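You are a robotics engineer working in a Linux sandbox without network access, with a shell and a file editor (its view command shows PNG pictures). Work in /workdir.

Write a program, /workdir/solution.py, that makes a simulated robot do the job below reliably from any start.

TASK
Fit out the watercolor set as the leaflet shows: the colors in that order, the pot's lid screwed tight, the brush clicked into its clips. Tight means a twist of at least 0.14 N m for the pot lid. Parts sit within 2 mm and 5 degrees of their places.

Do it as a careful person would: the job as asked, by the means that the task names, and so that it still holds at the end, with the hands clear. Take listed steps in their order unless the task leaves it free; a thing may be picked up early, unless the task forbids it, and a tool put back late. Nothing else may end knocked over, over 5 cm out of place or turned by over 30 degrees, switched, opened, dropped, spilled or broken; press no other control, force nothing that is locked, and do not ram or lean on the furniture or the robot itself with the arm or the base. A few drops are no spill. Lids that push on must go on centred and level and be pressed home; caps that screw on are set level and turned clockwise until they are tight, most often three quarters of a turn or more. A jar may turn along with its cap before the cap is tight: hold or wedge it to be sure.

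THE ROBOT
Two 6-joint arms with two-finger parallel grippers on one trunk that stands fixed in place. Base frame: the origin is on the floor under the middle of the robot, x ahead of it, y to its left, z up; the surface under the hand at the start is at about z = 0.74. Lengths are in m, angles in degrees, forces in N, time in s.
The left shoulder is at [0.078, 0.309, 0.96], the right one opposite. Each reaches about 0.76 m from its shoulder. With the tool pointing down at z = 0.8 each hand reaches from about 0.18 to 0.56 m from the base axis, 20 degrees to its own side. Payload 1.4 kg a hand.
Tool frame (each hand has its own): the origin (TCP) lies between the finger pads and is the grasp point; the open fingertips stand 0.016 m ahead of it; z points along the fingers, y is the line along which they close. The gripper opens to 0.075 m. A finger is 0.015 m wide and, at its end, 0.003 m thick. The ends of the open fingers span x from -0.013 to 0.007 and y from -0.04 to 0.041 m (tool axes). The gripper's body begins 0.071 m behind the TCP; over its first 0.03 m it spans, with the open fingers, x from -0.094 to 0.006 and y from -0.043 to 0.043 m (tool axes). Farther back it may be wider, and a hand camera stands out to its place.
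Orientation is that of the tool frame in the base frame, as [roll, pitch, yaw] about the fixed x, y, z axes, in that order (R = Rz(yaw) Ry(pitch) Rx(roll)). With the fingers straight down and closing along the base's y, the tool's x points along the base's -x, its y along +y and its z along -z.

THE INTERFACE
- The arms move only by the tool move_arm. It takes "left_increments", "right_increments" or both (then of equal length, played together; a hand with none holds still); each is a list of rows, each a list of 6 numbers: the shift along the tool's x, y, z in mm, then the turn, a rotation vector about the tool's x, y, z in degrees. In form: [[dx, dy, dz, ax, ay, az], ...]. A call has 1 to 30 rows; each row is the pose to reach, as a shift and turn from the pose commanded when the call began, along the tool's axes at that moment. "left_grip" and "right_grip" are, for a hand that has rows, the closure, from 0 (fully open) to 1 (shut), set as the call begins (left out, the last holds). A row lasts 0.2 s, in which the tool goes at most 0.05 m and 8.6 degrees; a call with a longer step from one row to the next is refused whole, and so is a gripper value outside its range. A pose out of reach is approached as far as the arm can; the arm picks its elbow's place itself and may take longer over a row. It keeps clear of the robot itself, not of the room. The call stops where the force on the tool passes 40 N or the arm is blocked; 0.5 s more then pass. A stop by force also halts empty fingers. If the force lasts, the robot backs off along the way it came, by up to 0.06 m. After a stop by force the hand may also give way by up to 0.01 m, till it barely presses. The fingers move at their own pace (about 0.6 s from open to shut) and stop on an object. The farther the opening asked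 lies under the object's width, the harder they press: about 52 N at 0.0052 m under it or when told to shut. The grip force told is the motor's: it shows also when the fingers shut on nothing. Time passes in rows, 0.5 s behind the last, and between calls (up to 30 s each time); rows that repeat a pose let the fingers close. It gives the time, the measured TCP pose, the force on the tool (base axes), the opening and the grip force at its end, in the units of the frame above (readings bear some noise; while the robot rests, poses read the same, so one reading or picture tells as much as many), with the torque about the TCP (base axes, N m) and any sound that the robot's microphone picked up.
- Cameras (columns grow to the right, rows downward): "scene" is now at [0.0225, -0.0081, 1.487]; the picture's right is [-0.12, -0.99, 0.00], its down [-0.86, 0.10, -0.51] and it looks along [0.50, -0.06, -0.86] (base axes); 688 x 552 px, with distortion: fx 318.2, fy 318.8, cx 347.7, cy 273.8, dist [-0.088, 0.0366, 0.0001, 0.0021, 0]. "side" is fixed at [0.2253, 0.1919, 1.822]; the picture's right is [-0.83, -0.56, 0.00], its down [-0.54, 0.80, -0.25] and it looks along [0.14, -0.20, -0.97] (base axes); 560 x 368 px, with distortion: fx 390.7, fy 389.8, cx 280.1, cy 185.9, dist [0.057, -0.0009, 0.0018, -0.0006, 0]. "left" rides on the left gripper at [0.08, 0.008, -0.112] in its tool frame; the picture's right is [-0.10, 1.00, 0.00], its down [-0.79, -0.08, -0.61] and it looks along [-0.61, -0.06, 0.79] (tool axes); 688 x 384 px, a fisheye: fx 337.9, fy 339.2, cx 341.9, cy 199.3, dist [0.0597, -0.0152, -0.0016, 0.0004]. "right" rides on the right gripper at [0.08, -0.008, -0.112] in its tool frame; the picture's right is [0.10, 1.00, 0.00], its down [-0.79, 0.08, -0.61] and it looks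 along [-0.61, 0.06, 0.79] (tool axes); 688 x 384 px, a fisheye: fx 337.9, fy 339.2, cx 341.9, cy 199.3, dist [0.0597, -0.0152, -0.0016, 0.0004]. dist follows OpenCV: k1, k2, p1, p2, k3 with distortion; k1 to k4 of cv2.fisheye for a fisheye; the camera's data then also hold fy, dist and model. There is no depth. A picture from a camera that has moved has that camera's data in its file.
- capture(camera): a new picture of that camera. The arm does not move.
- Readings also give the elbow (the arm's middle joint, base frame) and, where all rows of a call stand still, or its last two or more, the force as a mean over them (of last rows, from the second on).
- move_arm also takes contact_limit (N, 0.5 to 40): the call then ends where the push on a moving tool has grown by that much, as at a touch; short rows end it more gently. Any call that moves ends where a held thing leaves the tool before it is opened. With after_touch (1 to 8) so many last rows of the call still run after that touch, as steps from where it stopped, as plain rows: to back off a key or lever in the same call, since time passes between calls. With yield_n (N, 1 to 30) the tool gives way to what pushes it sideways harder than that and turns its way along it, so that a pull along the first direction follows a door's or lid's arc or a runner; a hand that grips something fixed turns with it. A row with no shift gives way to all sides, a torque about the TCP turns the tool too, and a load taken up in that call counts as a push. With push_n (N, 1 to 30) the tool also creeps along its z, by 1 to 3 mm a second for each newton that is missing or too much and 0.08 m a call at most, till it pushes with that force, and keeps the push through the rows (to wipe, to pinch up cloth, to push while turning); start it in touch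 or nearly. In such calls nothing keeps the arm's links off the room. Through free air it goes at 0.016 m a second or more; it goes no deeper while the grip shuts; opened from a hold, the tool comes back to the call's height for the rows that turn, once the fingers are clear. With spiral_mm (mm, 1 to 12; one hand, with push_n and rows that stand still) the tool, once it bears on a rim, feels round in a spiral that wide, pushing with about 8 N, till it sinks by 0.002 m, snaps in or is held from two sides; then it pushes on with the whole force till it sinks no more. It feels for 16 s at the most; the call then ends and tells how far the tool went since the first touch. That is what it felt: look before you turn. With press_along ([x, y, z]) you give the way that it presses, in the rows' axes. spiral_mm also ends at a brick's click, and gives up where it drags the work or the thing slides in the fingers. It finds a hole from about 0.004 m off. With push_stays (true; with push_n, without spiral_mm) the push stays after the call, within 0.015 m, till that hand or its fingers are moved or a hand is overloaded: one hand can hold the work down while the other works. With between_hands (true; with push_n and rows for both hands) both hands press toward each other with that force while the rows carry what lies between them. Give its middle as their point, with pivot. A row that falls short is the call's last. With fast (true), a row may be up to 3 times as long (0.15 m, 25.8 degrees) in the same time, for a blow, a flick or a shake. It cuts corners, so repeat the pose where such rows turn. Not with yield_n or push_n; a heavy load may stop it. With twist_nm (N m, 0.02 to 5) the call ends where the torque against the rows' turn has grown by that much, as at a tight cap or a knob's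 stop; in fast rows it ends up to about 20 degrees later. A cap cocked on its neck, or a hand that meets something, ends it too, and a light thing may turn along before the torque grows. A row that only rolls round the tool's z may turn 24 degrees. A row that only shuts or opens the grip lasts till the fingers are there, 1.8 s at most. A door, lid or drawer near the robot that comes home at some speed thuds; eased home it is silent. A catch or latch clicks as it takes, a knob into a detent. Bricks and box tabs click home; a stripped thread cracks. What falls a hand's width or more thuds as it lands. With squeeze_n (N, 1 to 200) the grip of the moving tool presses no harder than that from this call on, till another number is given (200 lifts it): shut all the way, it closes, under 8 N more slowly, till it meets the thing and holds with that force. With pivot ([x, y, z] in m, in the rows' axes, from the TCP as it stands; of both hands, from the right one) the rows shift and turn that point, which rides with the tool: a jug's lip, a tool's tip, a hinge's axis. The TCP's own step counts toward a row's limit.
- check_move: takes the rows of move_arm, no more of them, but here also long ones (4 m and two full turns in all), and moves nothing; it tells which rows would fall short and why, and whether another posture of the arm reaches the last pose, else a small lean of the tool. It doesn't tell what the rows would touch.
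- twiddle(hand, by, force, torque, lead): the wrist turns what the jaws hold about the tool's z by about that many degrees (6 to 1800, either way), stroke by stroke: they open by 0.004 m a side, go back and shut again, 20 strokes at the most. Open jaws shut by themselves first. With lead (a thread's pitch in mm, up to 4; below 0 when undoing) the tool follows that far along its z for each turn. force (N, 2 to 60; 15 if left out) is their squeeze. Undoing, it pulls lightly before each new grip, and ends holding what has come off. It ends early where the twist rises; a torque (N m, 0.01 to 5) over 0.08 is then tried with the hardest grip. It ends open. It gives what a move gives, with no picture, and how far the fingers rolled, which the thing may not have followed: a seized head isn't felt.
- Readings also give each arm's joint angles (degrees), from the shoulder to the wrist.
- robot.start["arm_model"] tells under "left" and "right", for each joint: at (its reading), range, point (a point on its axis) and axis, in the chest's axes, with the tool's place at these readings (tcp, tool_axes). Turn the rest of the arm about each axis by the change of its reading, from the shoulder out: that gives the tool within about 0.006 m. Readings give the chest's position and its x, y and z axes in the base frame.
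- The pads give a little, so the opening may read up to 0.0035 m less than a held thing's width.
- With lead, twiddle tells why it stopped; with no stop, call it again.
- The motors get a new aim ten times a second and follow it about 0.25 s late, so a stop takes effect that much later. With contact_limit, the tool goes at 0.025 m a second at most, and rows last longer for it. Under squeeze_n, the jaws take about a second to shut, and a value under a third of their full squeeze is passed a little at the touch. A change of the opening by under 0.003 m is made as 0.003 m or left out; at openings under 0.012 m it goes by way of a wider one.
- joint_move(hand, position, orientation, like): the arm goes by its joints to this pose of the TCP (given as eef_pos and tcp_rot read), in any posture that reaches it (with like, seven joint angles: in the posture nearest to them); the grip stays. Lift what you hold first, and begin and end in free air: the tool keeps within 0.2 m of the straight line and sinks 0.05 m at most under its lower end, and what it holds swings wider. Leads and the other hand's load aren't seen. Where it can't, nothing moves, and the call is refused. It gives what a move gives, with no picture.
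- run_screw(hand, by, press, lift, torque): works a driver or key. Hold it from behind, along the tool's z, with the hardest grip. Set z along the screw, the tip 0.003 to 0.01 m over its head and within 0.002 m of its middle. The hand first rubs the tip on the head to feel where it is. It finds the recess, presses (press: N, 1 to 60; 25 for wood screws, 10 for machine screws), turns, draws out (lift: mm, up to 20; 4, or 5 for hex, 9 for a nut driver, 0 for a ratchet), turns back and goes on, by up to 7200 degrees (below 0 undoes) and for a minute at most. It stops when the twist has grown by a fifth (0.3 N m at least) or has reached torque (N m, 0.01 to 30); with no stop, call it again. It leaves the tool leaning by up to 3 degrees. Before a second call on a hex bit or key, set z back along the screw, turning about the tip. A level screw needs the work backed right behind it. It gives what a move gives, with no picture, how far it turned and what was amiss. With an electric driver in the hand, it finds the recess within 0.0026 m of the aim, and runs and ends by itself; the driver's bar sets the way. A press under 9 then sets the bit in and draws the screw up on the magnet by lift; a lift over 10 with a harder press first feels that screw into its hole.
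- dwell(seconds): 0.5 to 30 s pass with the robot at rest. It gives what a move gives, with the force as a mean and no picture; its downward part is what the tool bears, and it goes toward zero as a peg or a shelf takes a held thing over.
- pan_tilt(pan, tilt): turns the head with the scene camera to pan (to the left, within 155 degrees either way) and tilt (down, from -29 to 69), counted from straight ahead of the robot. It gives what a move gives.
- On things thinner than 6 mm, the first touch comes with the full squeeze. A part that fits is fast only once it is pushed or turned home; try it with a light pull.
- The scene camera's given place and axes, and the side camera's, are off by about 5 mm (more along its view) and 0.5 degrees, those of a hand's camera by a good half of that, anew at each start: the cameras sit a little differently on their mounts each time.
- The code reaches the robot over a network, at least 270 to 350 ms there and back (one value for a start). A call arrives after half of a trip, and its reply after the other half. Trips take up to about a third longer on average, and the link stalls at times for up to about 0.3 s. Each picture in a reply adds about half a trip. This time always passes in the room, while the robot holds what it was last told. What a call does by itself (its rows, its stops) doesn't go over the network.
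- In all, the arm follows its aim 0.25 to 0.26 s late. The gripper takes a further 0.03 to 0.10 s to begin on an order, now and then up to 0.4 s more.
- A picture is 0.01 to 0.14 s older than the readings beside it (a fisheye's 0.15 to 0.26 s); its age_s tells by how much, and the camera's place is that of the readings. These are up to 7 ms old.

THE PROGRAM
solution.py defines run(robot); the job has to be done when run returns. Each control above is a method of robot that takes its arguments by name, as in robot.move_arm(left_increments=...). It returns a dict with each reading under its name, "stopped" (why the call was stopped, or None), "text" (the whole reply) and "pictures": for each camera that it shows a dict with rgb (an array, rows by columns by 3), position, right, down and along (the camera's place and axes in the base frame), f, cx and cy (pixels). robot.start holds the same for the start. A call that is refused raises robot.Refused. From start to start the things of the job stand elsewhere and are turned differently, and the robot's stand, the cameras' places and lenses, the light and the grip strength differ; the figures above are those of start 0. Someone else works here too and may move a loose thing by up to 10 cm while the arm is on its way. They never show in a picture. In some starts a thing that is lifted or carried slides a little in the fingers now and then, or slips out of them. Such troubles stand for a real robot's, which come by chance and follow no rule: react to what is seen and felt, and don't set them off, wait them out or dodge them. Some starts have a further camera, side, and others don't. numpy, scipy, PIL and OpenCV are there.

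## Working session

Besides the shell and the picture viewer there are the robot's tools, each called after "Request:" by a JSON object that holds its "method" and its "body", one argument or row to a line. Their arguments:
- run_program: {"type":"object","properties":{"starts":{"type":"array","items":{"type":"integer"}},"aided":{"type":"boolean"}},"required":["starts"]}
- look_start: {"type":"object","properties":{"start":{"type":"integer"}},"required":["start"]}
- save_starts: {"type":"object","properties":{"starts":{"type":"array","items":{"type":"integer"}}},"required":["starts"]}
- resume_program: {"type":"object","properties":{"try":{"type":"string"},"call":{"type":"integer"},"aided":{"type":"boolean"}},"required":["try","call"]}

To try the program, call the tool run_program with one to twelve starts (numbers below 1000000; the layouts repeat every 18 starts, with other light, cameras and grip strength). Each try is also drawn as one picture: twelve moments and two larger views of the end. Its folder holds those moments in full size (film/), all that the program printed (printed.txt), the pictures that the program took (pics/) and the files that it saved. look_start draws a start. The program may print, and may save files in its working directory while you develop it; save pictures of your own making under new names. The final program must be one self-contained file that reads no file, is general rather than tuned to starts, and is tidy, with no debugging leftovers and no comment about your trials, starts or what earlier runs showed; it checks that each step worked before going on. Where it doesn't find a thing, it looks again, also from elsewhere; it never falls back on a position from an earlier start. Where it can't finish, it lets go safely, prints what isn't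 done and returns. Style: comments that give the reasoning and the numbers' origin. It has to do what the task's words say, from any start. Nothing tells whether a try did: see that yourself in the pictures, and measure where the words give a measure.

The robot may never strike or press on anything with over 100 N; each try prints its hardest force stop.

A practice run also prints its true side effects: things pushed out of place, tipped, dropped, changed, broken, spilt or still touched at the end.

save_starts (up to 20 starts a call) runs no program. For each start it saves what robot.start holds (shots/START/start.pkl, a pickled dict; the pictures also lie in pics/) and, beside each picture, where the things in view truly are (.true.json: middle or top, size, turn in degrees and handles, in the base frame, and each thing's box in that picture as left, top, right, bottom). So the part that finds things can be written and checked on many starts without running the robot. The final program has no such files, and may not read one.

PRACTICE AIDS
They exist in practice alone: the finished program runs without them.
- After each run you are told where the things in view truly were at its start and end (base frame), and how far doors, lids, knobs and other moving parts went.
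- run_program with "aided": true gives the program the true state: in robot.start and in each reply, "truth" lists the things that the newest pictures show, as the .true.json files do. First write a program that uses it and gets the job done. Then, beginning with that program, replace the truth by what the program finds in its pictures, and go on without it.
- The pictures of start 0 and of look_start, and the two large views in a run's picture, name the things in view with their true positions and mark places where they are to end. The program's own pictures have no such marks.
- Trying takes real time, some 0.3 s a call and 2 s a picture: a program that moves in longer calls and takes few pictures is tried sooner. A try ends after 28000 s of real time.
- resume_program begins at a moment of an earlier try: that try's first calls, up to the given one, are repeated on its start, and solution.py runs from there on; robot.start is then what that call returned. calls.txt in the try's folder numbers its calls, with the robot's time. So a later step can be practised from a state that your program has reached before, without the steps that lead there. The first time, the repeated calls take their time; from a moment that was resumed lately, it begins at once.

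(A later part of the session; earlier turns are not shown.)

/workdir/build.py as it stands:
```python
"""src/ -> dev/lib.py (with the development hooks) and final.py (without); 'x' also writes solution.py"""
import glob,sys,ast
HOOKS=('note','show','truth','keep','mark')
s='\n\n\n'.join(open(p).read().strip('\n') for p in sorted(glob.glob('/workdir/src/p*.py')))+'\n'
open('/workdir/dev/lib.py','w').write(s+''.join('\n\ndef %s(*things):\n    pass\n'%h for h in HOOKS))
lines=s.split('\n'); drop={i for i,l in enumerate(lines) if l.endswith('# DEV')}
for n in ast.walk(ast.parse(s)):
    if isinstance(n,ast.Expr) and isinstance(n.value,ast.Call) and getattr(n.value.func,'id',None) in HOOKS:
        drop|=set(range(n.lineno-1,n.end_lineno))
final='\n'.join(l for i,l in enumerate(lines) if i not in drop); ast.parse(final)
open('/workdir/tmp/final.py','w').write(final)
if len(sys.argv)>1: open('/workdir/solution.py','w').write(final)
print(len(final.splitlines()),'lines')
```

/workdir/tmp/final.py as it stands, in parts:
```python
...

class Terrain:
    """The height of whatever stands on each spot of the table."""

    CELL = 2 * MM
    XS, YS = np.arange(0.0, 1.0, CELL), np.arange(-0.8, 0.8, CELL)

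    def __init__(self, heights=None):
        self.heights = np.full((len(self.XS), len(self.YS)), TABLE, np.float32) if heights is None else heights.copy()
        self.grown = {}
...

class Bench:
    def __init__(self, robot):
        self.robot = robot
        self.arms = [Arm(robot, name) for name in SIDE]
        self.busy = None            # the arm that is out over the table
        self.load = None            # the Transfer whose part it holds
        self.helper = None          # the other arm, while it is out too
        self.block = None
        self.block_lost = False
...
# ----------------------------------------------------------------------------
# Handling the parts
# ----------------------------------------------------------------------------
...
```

```bash
cd /workdir && python - <<'E'
s=open('/workdir/tmp/final.py').read()
i=s.index('class Terrain')
j=s.index('class Bench')
print(s[i:j])
E
```

```text
class Terrain:
    """The height of whatever stands on each spot of the table."""

    CELL = 2 * MM
    XS, YS = np.arange(0.0, 1.0, CELL), np.arange(-0.8, 0.8, CELL)

    def __init__(self, heights=None):
        self.heights = np.full((len(self.XS), len(self.YS)), TABLE, np.float32) if heights is None else heights.copy()
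        self.grown = {}

    def cells(self, points):
        return (points[..., :2] - (self.XS[0], self.YS[0])) / self.CELL

    def add(self, T, solids):
        for solid in solids:
            corners = apply(T, solid.corners)
            mask = np.zeros(self.heights.shape, np.uint8)
            cv2.fillConvexPoly(mask, cv2.convexHull(np.round(self.cells(corners)[:, ::-1] * 8).astype(np.int32)), 1, shift=3)
            self.heights[mask > 0] = np.maximum(self.heights[mask > 0], corners[:, 2].max())
        self.grown = {}
        return self

    def grown_by(self, margin):
        """The greatest height within margin of each cell."""
        size = 2 * int(round(margin / self.CELL)) + 1
        if size not in self.grown:
            self.grown[size] = cv2.dilate(self.heights, cv2.getStructuringElement(cv2.MORPH_ELLIPSE, (size, size)))
        return self.grown[size]

    def under(self, points, margin):
        i, j = np.moveaxis(np.round(self.cells(np.nan_to_num(points))).astype(int), -1, 0)
        return self.grown_by(margin)[np.clip(i, 0, len(self.XS) - 1), np.clip(j, 0, len(self.YS) - 1)]

    def clearance(self, poses, points, margin):
        """How high the points, carried by each pose, stay over everything within margin."""
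        return least(lambda placed: placed[..., 2] - self.under(placed, margin), poses, points)


def furnishings(picture):
    """The leaflet, the wall and the shirts: large patches in the head's picture that are neither green
    nor wood. Seen from above and the front, each such patch covers the thing's foot."""
    terrain = Terrain()
    spots = grid(Terrain.XS, Terrain.YS, [TABLE])
    plan = tones(sample(picture.smooth, picture.project(spots))).reshape(len(Terrain.XS), -1, 3)
    plan = plan - np.median(plan[plan[..., 0] < np.percentile(plan[..., 0], 10)], 0)
    yellow = (plan[..., 0] > 0.15) & (plan[..., 1] > 0.5)
    green = opened(plan[..., 0] < 0.07, 0.03)
    _, patches, stats, _ = cv2.connectedComponentsWithStats(green * (plan[..., 2] > -0.9))
    large = np.isin(patches, 1 + np.flatnonzero(stats[1:, cv2.CC_STAT_AREA] > 0.1 * stats[1:, cv2.CC_STAT_AREA].max()))
    top = cv2.fillConvexPoly(np.zeros_like(green), cv2.convexHull(cv2.findNonZero(large.astype(np.uint8))), 1)
    pale = (plan[..., 0] > 0.08) & (plan[..., 1] < 0.02) & (Terrain.XS[:, None] > 0.55) & (top > 0)
    for mask, width, height in ((yellow, 0.06, 0.07), (pale, 0.13, 0.35)):
        thick = cv2.morphologyEx(mask.astype(np.uint8), cv2.MORPH_OPEN, np.ones((3, 3), np.uint8))
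        outlines, _ = cv2.findContours(thick, cv2.RETR_EXTERNAL, cv2.CHAIN_APPROX_SIMPLE)
        filled = cv2.drawContours(np.zeros_like(thick), outlines, -1, 1, -1)
        filled = cv2.morphologyEx(filled, cv2.MORPH_CLOSE, np.ones((9, 9), np.uint8))
        # A rack that lies before the leaflet is as pale, but much narrower.
        large = Terrain(np.float32(opened(filled, width))).grown_by(width / 8) * opened(filled, 0.06)
        terrain.heights[large > 0] = TABLE + height
    return terrain


def clear_of_robot(poses, points):
    """How far the points stay from the robot's own platform, mast and shoulders."""
    def gap(placed):
        x, y, z = np.moveaxis(placed, -1, 0)
        return np.min([np.maximum(x - 0.17, z - 0.86), np.hypot(x, y) - 0.09, np.hypot(x - 0.06, np.abs(y) - 0.3) - 0.07], 0)

    return least(gap, poses, points)


def rise(arm, T, height):
    """Joint angles that lift the hand from T by a height, or by as much of it as the arm can.
    Where it is at the end of a joint, it draws in toward its foot or away from it as it rises."""
    inward = unit((arm.kin.foot - T[:3, 3]) * (1, 1, 0))
    share = np.linspace(0, 1, 5)[:, None]
    for part, draw in grid((1, 0.6, 0.3), (0, 0.3, -0.3, 0.7, -0.7)):
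        q = arm.joints_for(shifts(part * height * (share * UP + draw * share ** 2 * inward)) @ T)
        if arm.kin.room(q).min() > min(0, arm.kin.room(q[0]) - 1):
            return q
    return q[:1]


def route(arm, goal, terrain, load=None, height=15 * MM):
    """A path of joint angles from where the arm is to a pose, lifted as far as it takes to keep
    the hand and its load that height over everything on the way."""
    if arm.kin.room(arm.joints_for(goal)) < -4:
        raise Trouble("that is out of the %s arm's reach" % arm.name)
    points = np.vstack([*hand_points(arm.opening, arm.side), *([] if load is None else [load])])
    ends = np.array([arm.hand, goal])
    allowed = np.minimum(terrain.clearance(ends, points, 8 * MM) - MM, height)
    share, best = np.linspace(0, 1, 41)[:, None], (-np.inf, None)
    # Where lifting the ends isn't enough, the shoulder leans back in between.
    for lean, lift in grid((0, 8, 18), (0, 0.015, 0.03, 0.045, 0.06, 0.08, 0.11, 0.15)):
        up, down = (rise(arm, T, max(ends[:, 2, 3].min() + lift - T[2, 3], 0)) for T in ends)
        up[0] = arm.q
        across = up[-1] + share * (down[-1] - up[-1]) - np.sin(np.pi * share) * rad([0, lean, 0, 0, 0, 0])
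        poses = arm.hand_at(across)
        placed = apply(poses, points)
        # Close to either end the hand may be as low as it is there.
        away = np.array([np.linalg.norm(placed - placed[end], axis=-1).max(-1) for end in (0, -1)])
        needed = np.minimum(height, (allowed[:, None] + np.maximum(away - 4 * MM, 0)).min(0))
        short = max((needed - terrain.clearance(poses, points, 8 * MM)).max(), 0)
        # Things may have been moved since they were seen, so a long way leads over the tallest of them.
        far = np.linalg.norm((poses[:, None] - ends)[..., :2, 3], axis=-1).min(1) > 0.05
        low = max(TABLE + TALLEST - placed[far, :, 2].min(initial=1), 0)
        if short < 0.7 * height and clear_of_robot(poses, points).min() > -0.01 and arm.kin.room(across).min() > -7:
            best = max(best, (-short - 0.05 * low, np.vstack([up[1:], across[4:-1:4], down[::-1]])), key=lambda way: way[0])
        if best[0] == 0:
            break
    if best[1] is None:
        raise Trouble("the %s arm has no way there" % arm.name)
    return best[1]


# ----------------------------------------------------------------------------
# Choosing the arm, the grasp and the way
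# ----------------------------------------------------------------------------

def approach(hand):
    """The way in which a hand comes to a part: from above, square to the line on which it closes."""
    return unit(UP - hand[..., :3, 1] * hand[..., 2, 1, None])


def effort(arm, hands, opening, terrain, give=0.0):
    """How awkward each of many poses of the hand is, with these fingers; infinite if it can't be had.
    The fingertips may dip into the terrain by `give`."""
    cost = np.full(len(hands), np.inf)
    able = np.flatnonzero((hands[:, 2, 2] < -0.45) & (np.abs(hands[:, 2, 1]) < 0.65))
    room = np.min([arm.kin.room(arm.joints_for(shifts(approach(hands[able]) * height) @ hands[able]))
                   for height in (0, 0.04)], 0)
    able, room = able[room > 2], room[room > 2]
    hands = hands[able]
    tips, body = hand_points(opening, arm.side)
    lifted = raised(hands, give)
    free = (terrain.clearance(lifted, tips, 2 * MM) > 0.5 * MM) & (terrain.clearance(hands, body, 4 * MM) > 3 * MM)
    free &= clear_of_robot(hands, body) > 0.01
    cramped = 2.0 * (terrain.clearance(hands, body, 14 * MM) < 10 * MM)
    cramped += terrain.clearance(lifted, tips, 6 * MM) < 0.5 * MM
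    # The camera sees the fingertips' surroundings best from steeply above.
    grazing = angle_between(hands[:, :3, :3] @ (arm.lens[:3, 3] - (0, 0, 0.012)), UP)
    awkward = ((np.maximum(grazing - 30, 0) / 30) ** 2 + (angle_between(hands[:, :3, 2], -UP) / 45) ** 2
               + (hands[:, 2, 1] / 0.3) ** 2 + (np.maximum(15 - room, 0) / 8) ** 2 + cramped)
    cost[able[free]] = awkward[free]
    return cost


def efforts(arms, part, grasps, poses, terrain, placing):
    """The effort for each arm, grasp, pose of the part and symmetry. On the block the fingertips come
    within 2 mm of the rims, which is less than a part's height is known to."""
    looks = (poses[:, None] @ part.symmetries).reshape(-1, 4, 4)
    give = 2 * MM if placing else 4 * MM * (terrain.under(apply(poses[0], part.middle), 0) > TABLE + 0.012)
    costs = [[effort(arm, looks @ grasp.hand, grasp.loose if placing else grasp.wide, terrain, give)
              for grasp in grasps] for arm in arms]
    return np.reshape(costs, (len(arms), len(grasps), len(poses), -1))


class Transfer:
    """An arm takes a part, which lies at `start` as the grasp sees it, and sets it down at `end`.
    `last` tells whether that is the goal; `held` is the part's pose in the hand's frame."""

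    def __init__(self, part, arm, grasp, start, end, last, cost):
        self.part, self.arm, self.grasp, self.start, self.end = part, arm, grasp, start, end
        self.last, self.cost = last, cost
        self.held = inv(grasp.hand)


def first_transfer(arms, part, grasps, stops, goal, terrain, fitting=0):
    """The first transfer on the cheapest way from where the part lies to the goal, with up to three of
    the stops on the way for a new grasp. None if there is no way. Fitting a part in wants an easy
    posture most, taking it less, and setting it down on the table least. `fitting` is what the way into
    the goal costs for each arm, grasp and symmetry."""
    starts, ends = np.concatenate([part.T[None], stops]), np.concatenate([stops, goal[None]])
    taking = 0.6 * efforts(arms, part, grasps, starts, terrain, False)
    placing = efforts(arms, part, grasps, ends, terrain, True)
    placing[:, :, -1] = np.maximum(placing[:, :, -1], fitting)
    placing += np.reshape([grasp.cost for grasp in grasps], (-1, 1, 1))
    placing[:, :, :-1] *= 0.3
    # Each setback shuffles the costs more, so that what has failed isn't tried over and over.
    chance = np.random.default_rng(part.setbacks)
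    taking += part.setbacks * chance.random((len(arms), len(grasps), 1, 1))
    placing[:, :, -1:] += part.setbacks * chance.random((len(arms), len(grasps), 1, 1))
    taking[:, :, 0] += [[[3 * part.failed.count((arm, grasp))] for grasp in grasps] for arm in arms]
    to_go = np.r_[np.full(len(stops), np.inf), 0]
    for _ in range(3):
        onward = (placing.min(-1) + to_go).min(-1)
        to_go[:-1] = 2.5 + part.stops + (taking[:, :, 1:].min(-1) + onward[..., None]).min((0, 1))
    total = taking[:, :, :1].min(-1) + placing.min(-1) + to_go
    a, g, k = np.unravel_index(total.argmin(), total.shape)
    if np.isinf(total.min()):
        return None
    return Transfer(part, arms[a], grasps[g], part.T @ part.symmetries[taking[a, g, 0].argmin()],
                    ends[k] @ part.symmetries[placing[a, g, k].argmin()], k == len(stops), total.min())


def footprint(part):
    """Points that fill the part's bounding box, about 8 mm apart."""
    low, high = part.corners.min(0), part.corners.max(0)
    return grid(*[np.linspace(a, b, int((b - a) / (8 * MM)) + 2) for a, b in zip(low, high)])


def free_places(part, ways, terrain, top, count):
    """Up to count poses in which the part lies in one of the ways on a flat, free spot of the table or
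    of a board, 15 mm from anything else and from any edge. Those near the table's middle go first."""
    ways = ways @ shift(-part.middle)
    ways = shifts(-apply(ways, part.corners)[..., 2].min(1)[:, None] * UP) @ ways
    spots = grid(np.arange(0.24, 0.62, 0.025), np.arange(-0.35, 0.36, 0.025), [0])
    poses = (shifts(spots)[:, None] @ ways).reshape(-1, 4, 4)
    upturned = Terrain(-terrain.heights * top)
    high = -least(lambda points: -terrain.under(points, 15 * MM), poses, footprint(part))
    low = least(lambda points: -upturned.under(points, 15 * MM), poses, footprint(part))
    poses = (shifts(high[:, None] * UP) @ poses)[(high - low < MM) & (high < TABLE + 0.01)]
    far = np.linalg.norm(poses[:, :2, 3] - (0.38, 0), axis=1) + np.random.default_rng(0).uniform(0, 0.3, len(poses))
    return poses[np.argsort(far)[:count]]


PULL_SLACK = 0.015      # a drawn part falls this far short: the joints give and the fingertips have play


def hands_over(arm, spots, yaw, pitch, roll):
    """Poses of the hand, turned so from facing the spots, with the lowest fingertip's middle at each spot."""
    hands = hand_pose((0, 0, 0), heading(spots.mean(0) - arm.kin.foot) + yaw, pitch, roll)
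    tips = apply(hands, hand_points(0, arm.side)[0])
    hands[:, :3, 3] = spots - tips[np.arange(len(hands)), tips[..., 2].argmin(1)]
    return hands


def snatching(arm, part, opening, terrain):
    """The cost and the pose of the easiest pinch that is not square to the part, so that the pads have to
    turn it. A cake is pinched as a whole, a rack by a wall between its cells."""
    outward, rack = unit((part.centre - arm.kin.foot) * (1, 1, 0)), part.shape is RACK
    wall, short, yaw, pitch, roll = grid(WALLS if rack else [0], (0, 4, 8), np.arange(-30, 31, 10),
                                         np.arange(54, -1, -3), np.arange(-90, 91, 15)).T
    spots = part.centre + (np.outer(wall, part.T[:3, 0]) - np.outer(short, outward) + rack * 5 * UP) * MM
    hands = hands_over(arm, spots, yaw, pitch, roll)
    tips, body = hand_points(opening, arm.side)
    depth = np.minimum(terrain.clearance(hands, tips, 2 * MM), terrain.clearance(hands, body, 4 * MM)) - 3 * MM
    hands[:, 2, 3] -= np.minimum(depth, 4 * MM)
    room, askew = arm.kin.room(arm.joints_for(hands)), rack * np.abs(hands[:, :3, 1] @ part.T[:3, 1])
    able = (room > -2) & (depth > (2 if rack else -2) * MM)
    if rack:        # both fingertips have to come down inside the cells
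        able &= (short + CELLS[2] * askew < 8) & (np.abs(hands[:, 2, 1]) < 0.1)
    costs = (np.maximum(12 - room, 0) / 4 + short / 3 + np.abs(wall) / 25 + 3 * askew
             - np.minimum(depth / MM, 4) / 2 + (hands[:, 2, 1] / 0.15) ** 2)
    costs[~able] = np.inf
    return costs.min(), hands[costs.argmin()]


def pulls(arms, part, terrain, top):
    """The straight, free ways that bring a part where it can be grasped, or at least nearer to an arm, and
    what each costs. Within 0.6 m of an arm's foot, more nearness is no gain."""
    def remoteness(points):
        return np.maximum(np.min([np.linalg.norm((points - arm.kin.foot)[..., :2], axis=-1) for arm in arms], 0), 0.6)

    bearing, length = grid(np.arange(0, 360, 7.5), (0.02, 0.035, 0.05, 0.07, 0.1, 0.14, 0.18, 0.23)).T
    ways = rz(bearing)[:, :3, 0] * length[:, None]
    edge, foot = Terrain(np.where(top, terrain.heights, 1)), apply(part.T, part.corners)[:, 2].min()
    high = [-least(lambda points: -edge.under(points, 4 * MM), shifts(share * ways) @ part.T, footprint(part))
            for share in np.linspace(0.15, 1, 7)]
    taking = efforts(arms, part, part.grasps, shifts(ways) @ part.T, terrain, False).min((0, 1, 3))
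    gain = remoteness(part.centre) - remoteness(part.centre + ways)
    good = (np.max(high, 0) < foot + 4 * MM) & (np.isfinite(taking) | (gain > 6 * MM))
    return ways[good], (0.04 * length - gain + np.minimum(taking, 20) * 2 * MM)[good]


def drawing(arm, part, lever, ways, costs, terrain):
    """The cheapest of the pulls that an arm can make with its shut fingertips on the part, at a lever from its
    middle: the cost, the hand's pose and the way. Rolled on its side, the hand leans farther than for any grasp."""
    # The fingertips may slip off, so the hand must clear everything with them down on the table.
    spot = np.r_[(part.centre + lever)[:2], apply(part.T, part.corners)[:, 2].min() + 3 * MM]
    hands = hands_over(arm, spot[None], *grid(np.arange(-30, 31, 10), np.arange(20, 69, 3), np.arange(-105, 106, 15)).T)
    tips, body = hand_points(0, arm.side)
    hands = hands[(arm.kin.room(arm.joints_for(hands)) > 0) & (terrain.clearance(hands, body, 4 * MM) > 3 * MM)]
    # Drawn off its middle the part turns, and all the more if it is pushed from behind.
    costs = costs + 0.2 * (np.linalg.norm(lever) - unit(ways) @ lever)
    for i in np.argsort(costs) if len(hands) else []:
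        steps = shifts(np.linspace(0, 1, 6)[:, None] * (ways[i] + PULL_SLACK * unit(ways[i])))
        room = np.minimum(arm.kin.room(arm.joints_for(hands)), arm.kin.room(arm.joints_for(steps[-1] @ hands)))
        clear = np.min([terrain.clearance(step @ hands, body, 4 * MM) for step in steps], 0) - 3 * MM
        free = np.min([terrain.clearance(step @ hands, tips, 2 * MM) for step in steps], 0) > 0
        ease = np.minimum(room, clear / MM) * free
        if ease.max() > 0:
            return costs[i], hands[ease.argmax()], ways[i]
    return np.inf, None, None


# ----------------------------------------------------------------------------
# The bench: what is known about the scene, and looking at it
# ----------------------------------------------------------------------------
```

```bash
cd /workdir && python - <<'E'
s=open('/workdir/tmp/final.py').read()
i=s.index('class Bench')
j=s.index('# Handling the parts')
print(s[i:j])
E
```

```text
class Bench:
    def __init__(self, robot):
        self.robot = robot
        self.arms = [Arm(robot, name) for name in SIDE]
        self.busy = None            # the arm that is out over the table
        self.load = None            # the Transfer whose part it holds
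        self.helper = None          # the other arm, while it is out too
        self.block = None
        self.block_lost = False
        self.refuted = []           # where the head's camera saw the block, but no hand's camera did
        self.fixed = Terrain()
        self.top = None             # the cells of the table's top
        self.parts = []
        self.chance = np.random.default_rng(0)      # so that a second look differs from the first

    def terrain(self, without=None):
        terrain = Terrain(self.fixed.heights).add(self.block, BLOCK.solids)
        for part in self.parts:
            if part is not without and part.T is not None:
                terrain.add(part.T, [CAKE_CORE] if part.seat is not None and part.shape is CAKE else part.shape.solids)
        return terrain

    def unexplored(self):
        """The terrain where the loose things may be anywhere."""
        return Terrain(np.maximum(self.fixed.heights, TABLE + TALLEST))

    def screens(self, without=None):
        """The solids of the parts, which hide edges from the camera."""
        return [(part.T, solid) for part in self.parts if part.T is not None and part is not without
                and np.linalg.norm(part.centre - self.block[:3, 3]) < 0.15 for solid in part.shape.solids]

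    # -- getting about

    @staticmethod
    def rest_pose(arm):
        return hand_pose((0.22, 0.5 * arm.side, 0.97), 50 * arm.side)

    def travel(self, arm, goal, terrain, **options):
        """Brings an arm and its load to a pose, once the other arm is out of its way."""
        if self.busy is not arm:
            self.park()
        self.busy = arm
        load = None if self.load is None else apply(self.load.held, footprint(self.load.part))
        arm.swing(route(arm, goal, terrain, load), **options)

    def reaches(self, arm, viewpoint, terrain):
        """Goes to one of several viewpoints, if there is a way to it."""
        try:
            self.travel(arm, viewpoint, terrain, opening=0.075)
        except Trouble:
            if arm.astray:
                raise
            return False
        return True

    def park(self):
        arm = self.busy
        if arm is not None:
            # A load might slip out, so it stays low over the table.
            goal = self.rest_pose(arm) if self.load is None else hand_pose((0.42, 0.33 * arm.side, 0.86), 0)
            self.travel(arm, goal, self.unexplored() if self.top is None else self.terrain())
            arm.restart(arm.q)
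            self.busy = None

    @staticmethod
    def airy(arm, poses, terrain, opening=0.075, margin=15 * MM):
        """Those of the poses that the arm can take with room to spare, and their joint angles."""
        poses = poses[arm.kin.room(arm.joints_for(poses)) > margin / (3 * MM)]
        points = np.vstack(hand_points(opening, arm.side))
        poses = poses[(terrain.clearance(poses, points, 1.6 * margin) > margin) & (clear_of_robot(poses, points) > 0.02)]
        return poses, arm.joints_for(poses)

    # -- looking

    def viewpoints(self, arm, target, terrain, distances=(0.21, 0.25, 0.29, 0.33)):
        """Poses from which the target shows clear of the fingers, and their joint angles."""
        yaw, pitch, distance = grid(np.arange(-180, 180, 15), (-15, 0, 10, 20, 30, 40), distances).T
        poses = hand_pose((0, 0, 0), yaw, pitch)
        cameras = poses @ arm.lens
        sight = cameras[:, :3, :3] @ unit(np.array([0, -0.25, 1]))
        poses[:, :3, 3] = target - distance[:, None] * sight - cameras[:, :3, 3]
        return self.airy(arm, poses, terrain)

    def beside(self, arm, hand, part, opening, terrain):
        """A pose near the hand's and turned like it, from which the part shows at about 28 degrees to
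        how it does from there. The two views tell its depth, and the arm's errors are alike in both."""
        steps = np.arange(-0.1, 0.101, 0.02)
        poses, _ = self.airy(arm, shifts(grid(steps, steps, (0.005, 0.025, 0.05))) @ hand, terrain, opening, 9 * MM)
        if not len(poses):
            return raised(hand, 0.01)
        view, corners = arm.view(opening), apply(part.T, part.corners)
        worth = np.array([view.worth(corners, T @ arm.lens).mean() for T in poses])
        # A long part's edges tell its depth only if the second view lies to its side.
        length = part.T[:3, np.ptp(part.corners, axis=0).argmax()] * (part.radius > 0.05)
        sights = (np.r_[hand[None], poses] @ arm.lens)[:, :3, 3] - part.centre
        sights -= np.outer(sights @ length, length)
        parallax = angle_between(sights[1:], sights[0])
        return poses[np.argmax(worth * np.minimum(parallax, 28) - 30 * np.linalg.norm((poses - hand)[:, :3, 3], axis=1))]

    def survey(self, arm, spots, count, earlier=()):
        """Pictures that together best show what the earlier ones leave unseen of the spots."""
        terrain, view = self.unexplored(), arm.view(0.075)
        x, y, z, yaw, pitch = grid(np.arange(0.22, 0.7, 0.045), np.arange(-0.15, 0.5, 0.05) * arm.side, (0.86, 0.92),
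                                   np.arange(-150, 151, 30), (-20, 0, 20, 35)).T
        poses = shifts(np.c_[x, y, z]) @ hand_pose((0, 0, 0), yaw, pitch)
        poses, q = self.airy(arm, poses[self.chance.random(len(poses)) < 0.5], terrain)
        worth = np.array([view.worth(spots, T @ arm.lens) for T in poses])
        seen, chosen, pictures = sum(picture.worth(spots) for picture in earlier), [], []
        for _ in range(count):
            chosen.append(np.exp(-seen - worth).sum(1).argmin())
            seen = seen + worth[chosen[-1]]
            worth[np.linalg.norm(poses[:, :3, 3] - poses[chosen[-1], :3, 3], axis=1) < 0.05] = 0
        while chosen:
            nearest = min(chosen, key=lambda i: np.abs(q[i] - arm.q).max())
            chosen.remove(nearest)
            if self.reaches(arm, poses[nearest], terrain):
                pictures.append(arm.look())
        return pictures

    def table_spots(self):
        spots = grid(np.arange(0.17, 0.76, 0.03), np.arange(-0.51, 0.52, 0.03), [TABLE])
        off = self.fixed if self.top is None else Terrain(np.where(self.top, TABLE, 1))
        return spots[off.under(spots, 0) < TABLE + 0.01]

    def survey_side(self, arm, earlier):
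        spots = self.table_spots()
        return self.survey(arm, spots[spots[:, 1] * arm.side > -0.04], 7, earlier)

    def sight(self, picture, screens):
        """The block's pose as a hand's picture shows it. The arms' errors come to some 3 mm and a degree,
        so a block that shows three times as far off has been moved."""
        fits = []
        shape = BLOCK.bearing([(part.seat, part.shape) for part in self.parts
                               if part.T is not None and part.seat is not None and part.shape in (RACK, CAKE)])
        for radii in ((10, 7, 5, 3, 2, 2), (4, 3, 2, 2), None):
            fits.append(block_in_view(picture, self.block, 4, screens, shape) if radii is None else
                        Fit(shape, self.block, [picture], loosely(self.block, 4, 0.6), radii, screens, STEADY))
            # Where the load hides most of the block, a shadow may pass for an edge; so nearness counts too.
            fits[-1].merit = fits[-1].support - (np.linalg.norm((fits[-1].T - self.block)[:3, 3]) / 0.02) ** 2
            if fits[-1].merit > 0.7:
                break
        fit = max(fits, key=lambda f: f.merit)
        off = to_twist(inv(self.block) @ fit.T) / sigmas(1, 1)
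        if fit.support < 0.45 or np.linalg.norm(off[:3]) > 10 or np.linalg.norm(off[3:]) > 3.5:
            self.block_lost = True
            raise Trouble("the block doesn't show where it was")
        return fit.T

    # -- finding

    def find_block(self):
        """Looks for the block with the head's camera. Returns the picture that shows it."""
        self.park()
        for pan, tilt in ((0, 58), (-15, 50), (15, 50), (0, 66)):
            self.robot.pan_tilt(pan=pan, tilt=tilt)
            scene = Picture(self.robot.capture(camera="scene")["pictures"]["scene"])
            fit = block_in_scene(scene, self.refuted)
            if fit is not None:
                break
        else:
            raise Trouble("the block is nowhere to be seen")
        T = shift(fit.T[0, 3], fit.T[1, 3], TABLE) @ rz(heading(fit.T[:3, 0]))
        # The arms are calibrated against the first estimate, so that stands unless the block was moved.
        if self.block is None or block_gap(T, self.block) > 3.5 * MM:
            self.block = T
            for part in self.parts:
                if part.seat is not None:
                    part.T = T @ part.seat
        self.block_lost = False
        return scene

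    def calibrate(self, arm):
        """Looks at the block from postures as unlike as can be, to learn where the hand truly is.
        Returns the pictures, or none if they don't agree."""
        terrain = self.unexplored()
        tried, sightings, pictures, arm.errors = [], [], [], Arm.USUAL
        for _ in range(8):
            poses, q = self.viewpoints(arm, self.block[:3, 3], terrain)
            if tried:
                i = np.linalg.norm((q[:, None] - tried) * (2, 2, 2, 2, 2, 1), axis=-1).min(1).argmax()
            else:
                i = np.abs(q - np.median(q, 0)).sum(1).argmin()
            tried.append(q[i])
            if not self.reaches(arm, poses[i], terrain):
                continue
            first, picture = arm.picture is None, arm.look()
            if first:
                arm.lens = lens_from_fingers(arm.lens, [(picture, arm.opening)])
            fit = block_in_view(picture, self.block, 4 if sightings else 8)
            if fit.support > 0.55 and fit.seen > 100:
                seen = inv(picture.T) @ fit.T
                sightings.append((arm.q, arm.way, self.block @ inv(seen), adjoint(seen) @ fit.spread @ adjoint(seen).T))
                left_over = arm.calibrate(sightings)
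                picture.T = sightings[-1][2]
                pictures.append(picture)
        if not sightings:
            self.refuted.append(self.block)
        return pictures if len(sightings) >= 5 and np.sort(left_over)[-2] < 2.5 else []

    def explore(self):
        """Calibrates each arm and looks over its side of the table. Then finds the boards and the parts."""
        for arm in self.arms:
            arm.restart(arm.joints_for(self.rest_pose(arm)))
        self.fixed = furnishings(self.find_block())
        pictures = []
        for arm in self.arms:
            for _ in range(4):
                block, own = self.block, self.calibrate(arm)
                own += self.survey_side(arm, pictures + own) if own else []
                self.find_block()
                if own and self.block is block:
                    break
            else:
                raise Trouble("the %s hand's camera doesn't show the block" % arm.name)
            arm.green[:] = table_green(own)
            pictures += own
        self.map_table(pictures)
        locate(self.parts, pictures, self.terrain(), self.top)
        for part in self.parts:
            if part.shape is BRUSH and part.T is not None and part.centre[2] > self.fixed.under(part.centre, 0) + 9 * MM:
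                self.fixed.add(part.flat(part.T), RESTS)

    def map_table(self, pictures):
        """Notes the table's free top, the boards on it and the shirts' edges, which the head's picture missed."""
        plan = plan_view(pictures, TABLE + 8 * MM)
        _, patches = cv2.connectedComponents(opened((plan[..., 0] > 0.2) & (plan[..., 1] > 0.65), 6 * MM))
        shirts = np.isin(patches, patches[self.fixed.heights > TABLE + 0.01]) & (patches > 0)
        self.fixed = Terrain(np.maximum(self.fixed.heights, Terrain(TABLE + np.float32(0.03) * shirts).grown_by(4 * MM)))
        self.top = table_top(plan) & (self.fixed.grown_by(12 * MM) < TABLE + 0.01)
        off_block = Terrain().add(self.block, BLOCK.solids).grown_by(8 * MM) < TABLE + MM
        for T, solids in boards_in(plan, self.top & off_block):
            self.fixed.add(T, solids)

    def find(self, part):
        """Looks for a lost part: round where it was last, then all over the table."""
        if part.last_seen is not None:
            spots = self.table_spots()
            spots = spots[np.linalg.norm((spots - part.last_seen)[:, :2], axis=1) < 0.13]
            arm = min(self.arms, key=lambda arm: np.linalg.norm(part.last_seen - arm.kin.foot) - 0.1 * (arm is self.busy))
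            locate(self.parts, self.survey(arm, spots, 4), self.terrain(), self.top)
        if part.T is None:
            pictures = []
            for arm in sorted(self.arms, key=lambda arm: arm is not self.busy):
                pictures += self.survey_side(arm, pictures)
            for other in self.parts:
                other.T = None if other.seat is None else other.T
            locate(self.parts, pictures, self.terrain(), self.top)
        if part.T is None:
            part.last_seen = None
            raise Trouble("the %s is nowhere to be seen" % part.name)


# ----------------------------------------------------------------------------
```

```bash
cd /workdir && python build.py x && python dev/lint.py && cp solution.py tmp/solution_042.py && cmp solution.py tmp/final.py && grep -nE "open\(|pickle|truth|note\(\"|mark\(|show\(|DEV|import os|import sys" solution.py; python -c "import ast;ast.parse(open('solution.py').read());print('ok')"
```

```text
2644 lines
named once: []
attributes never read: set()
long: []
ok
```

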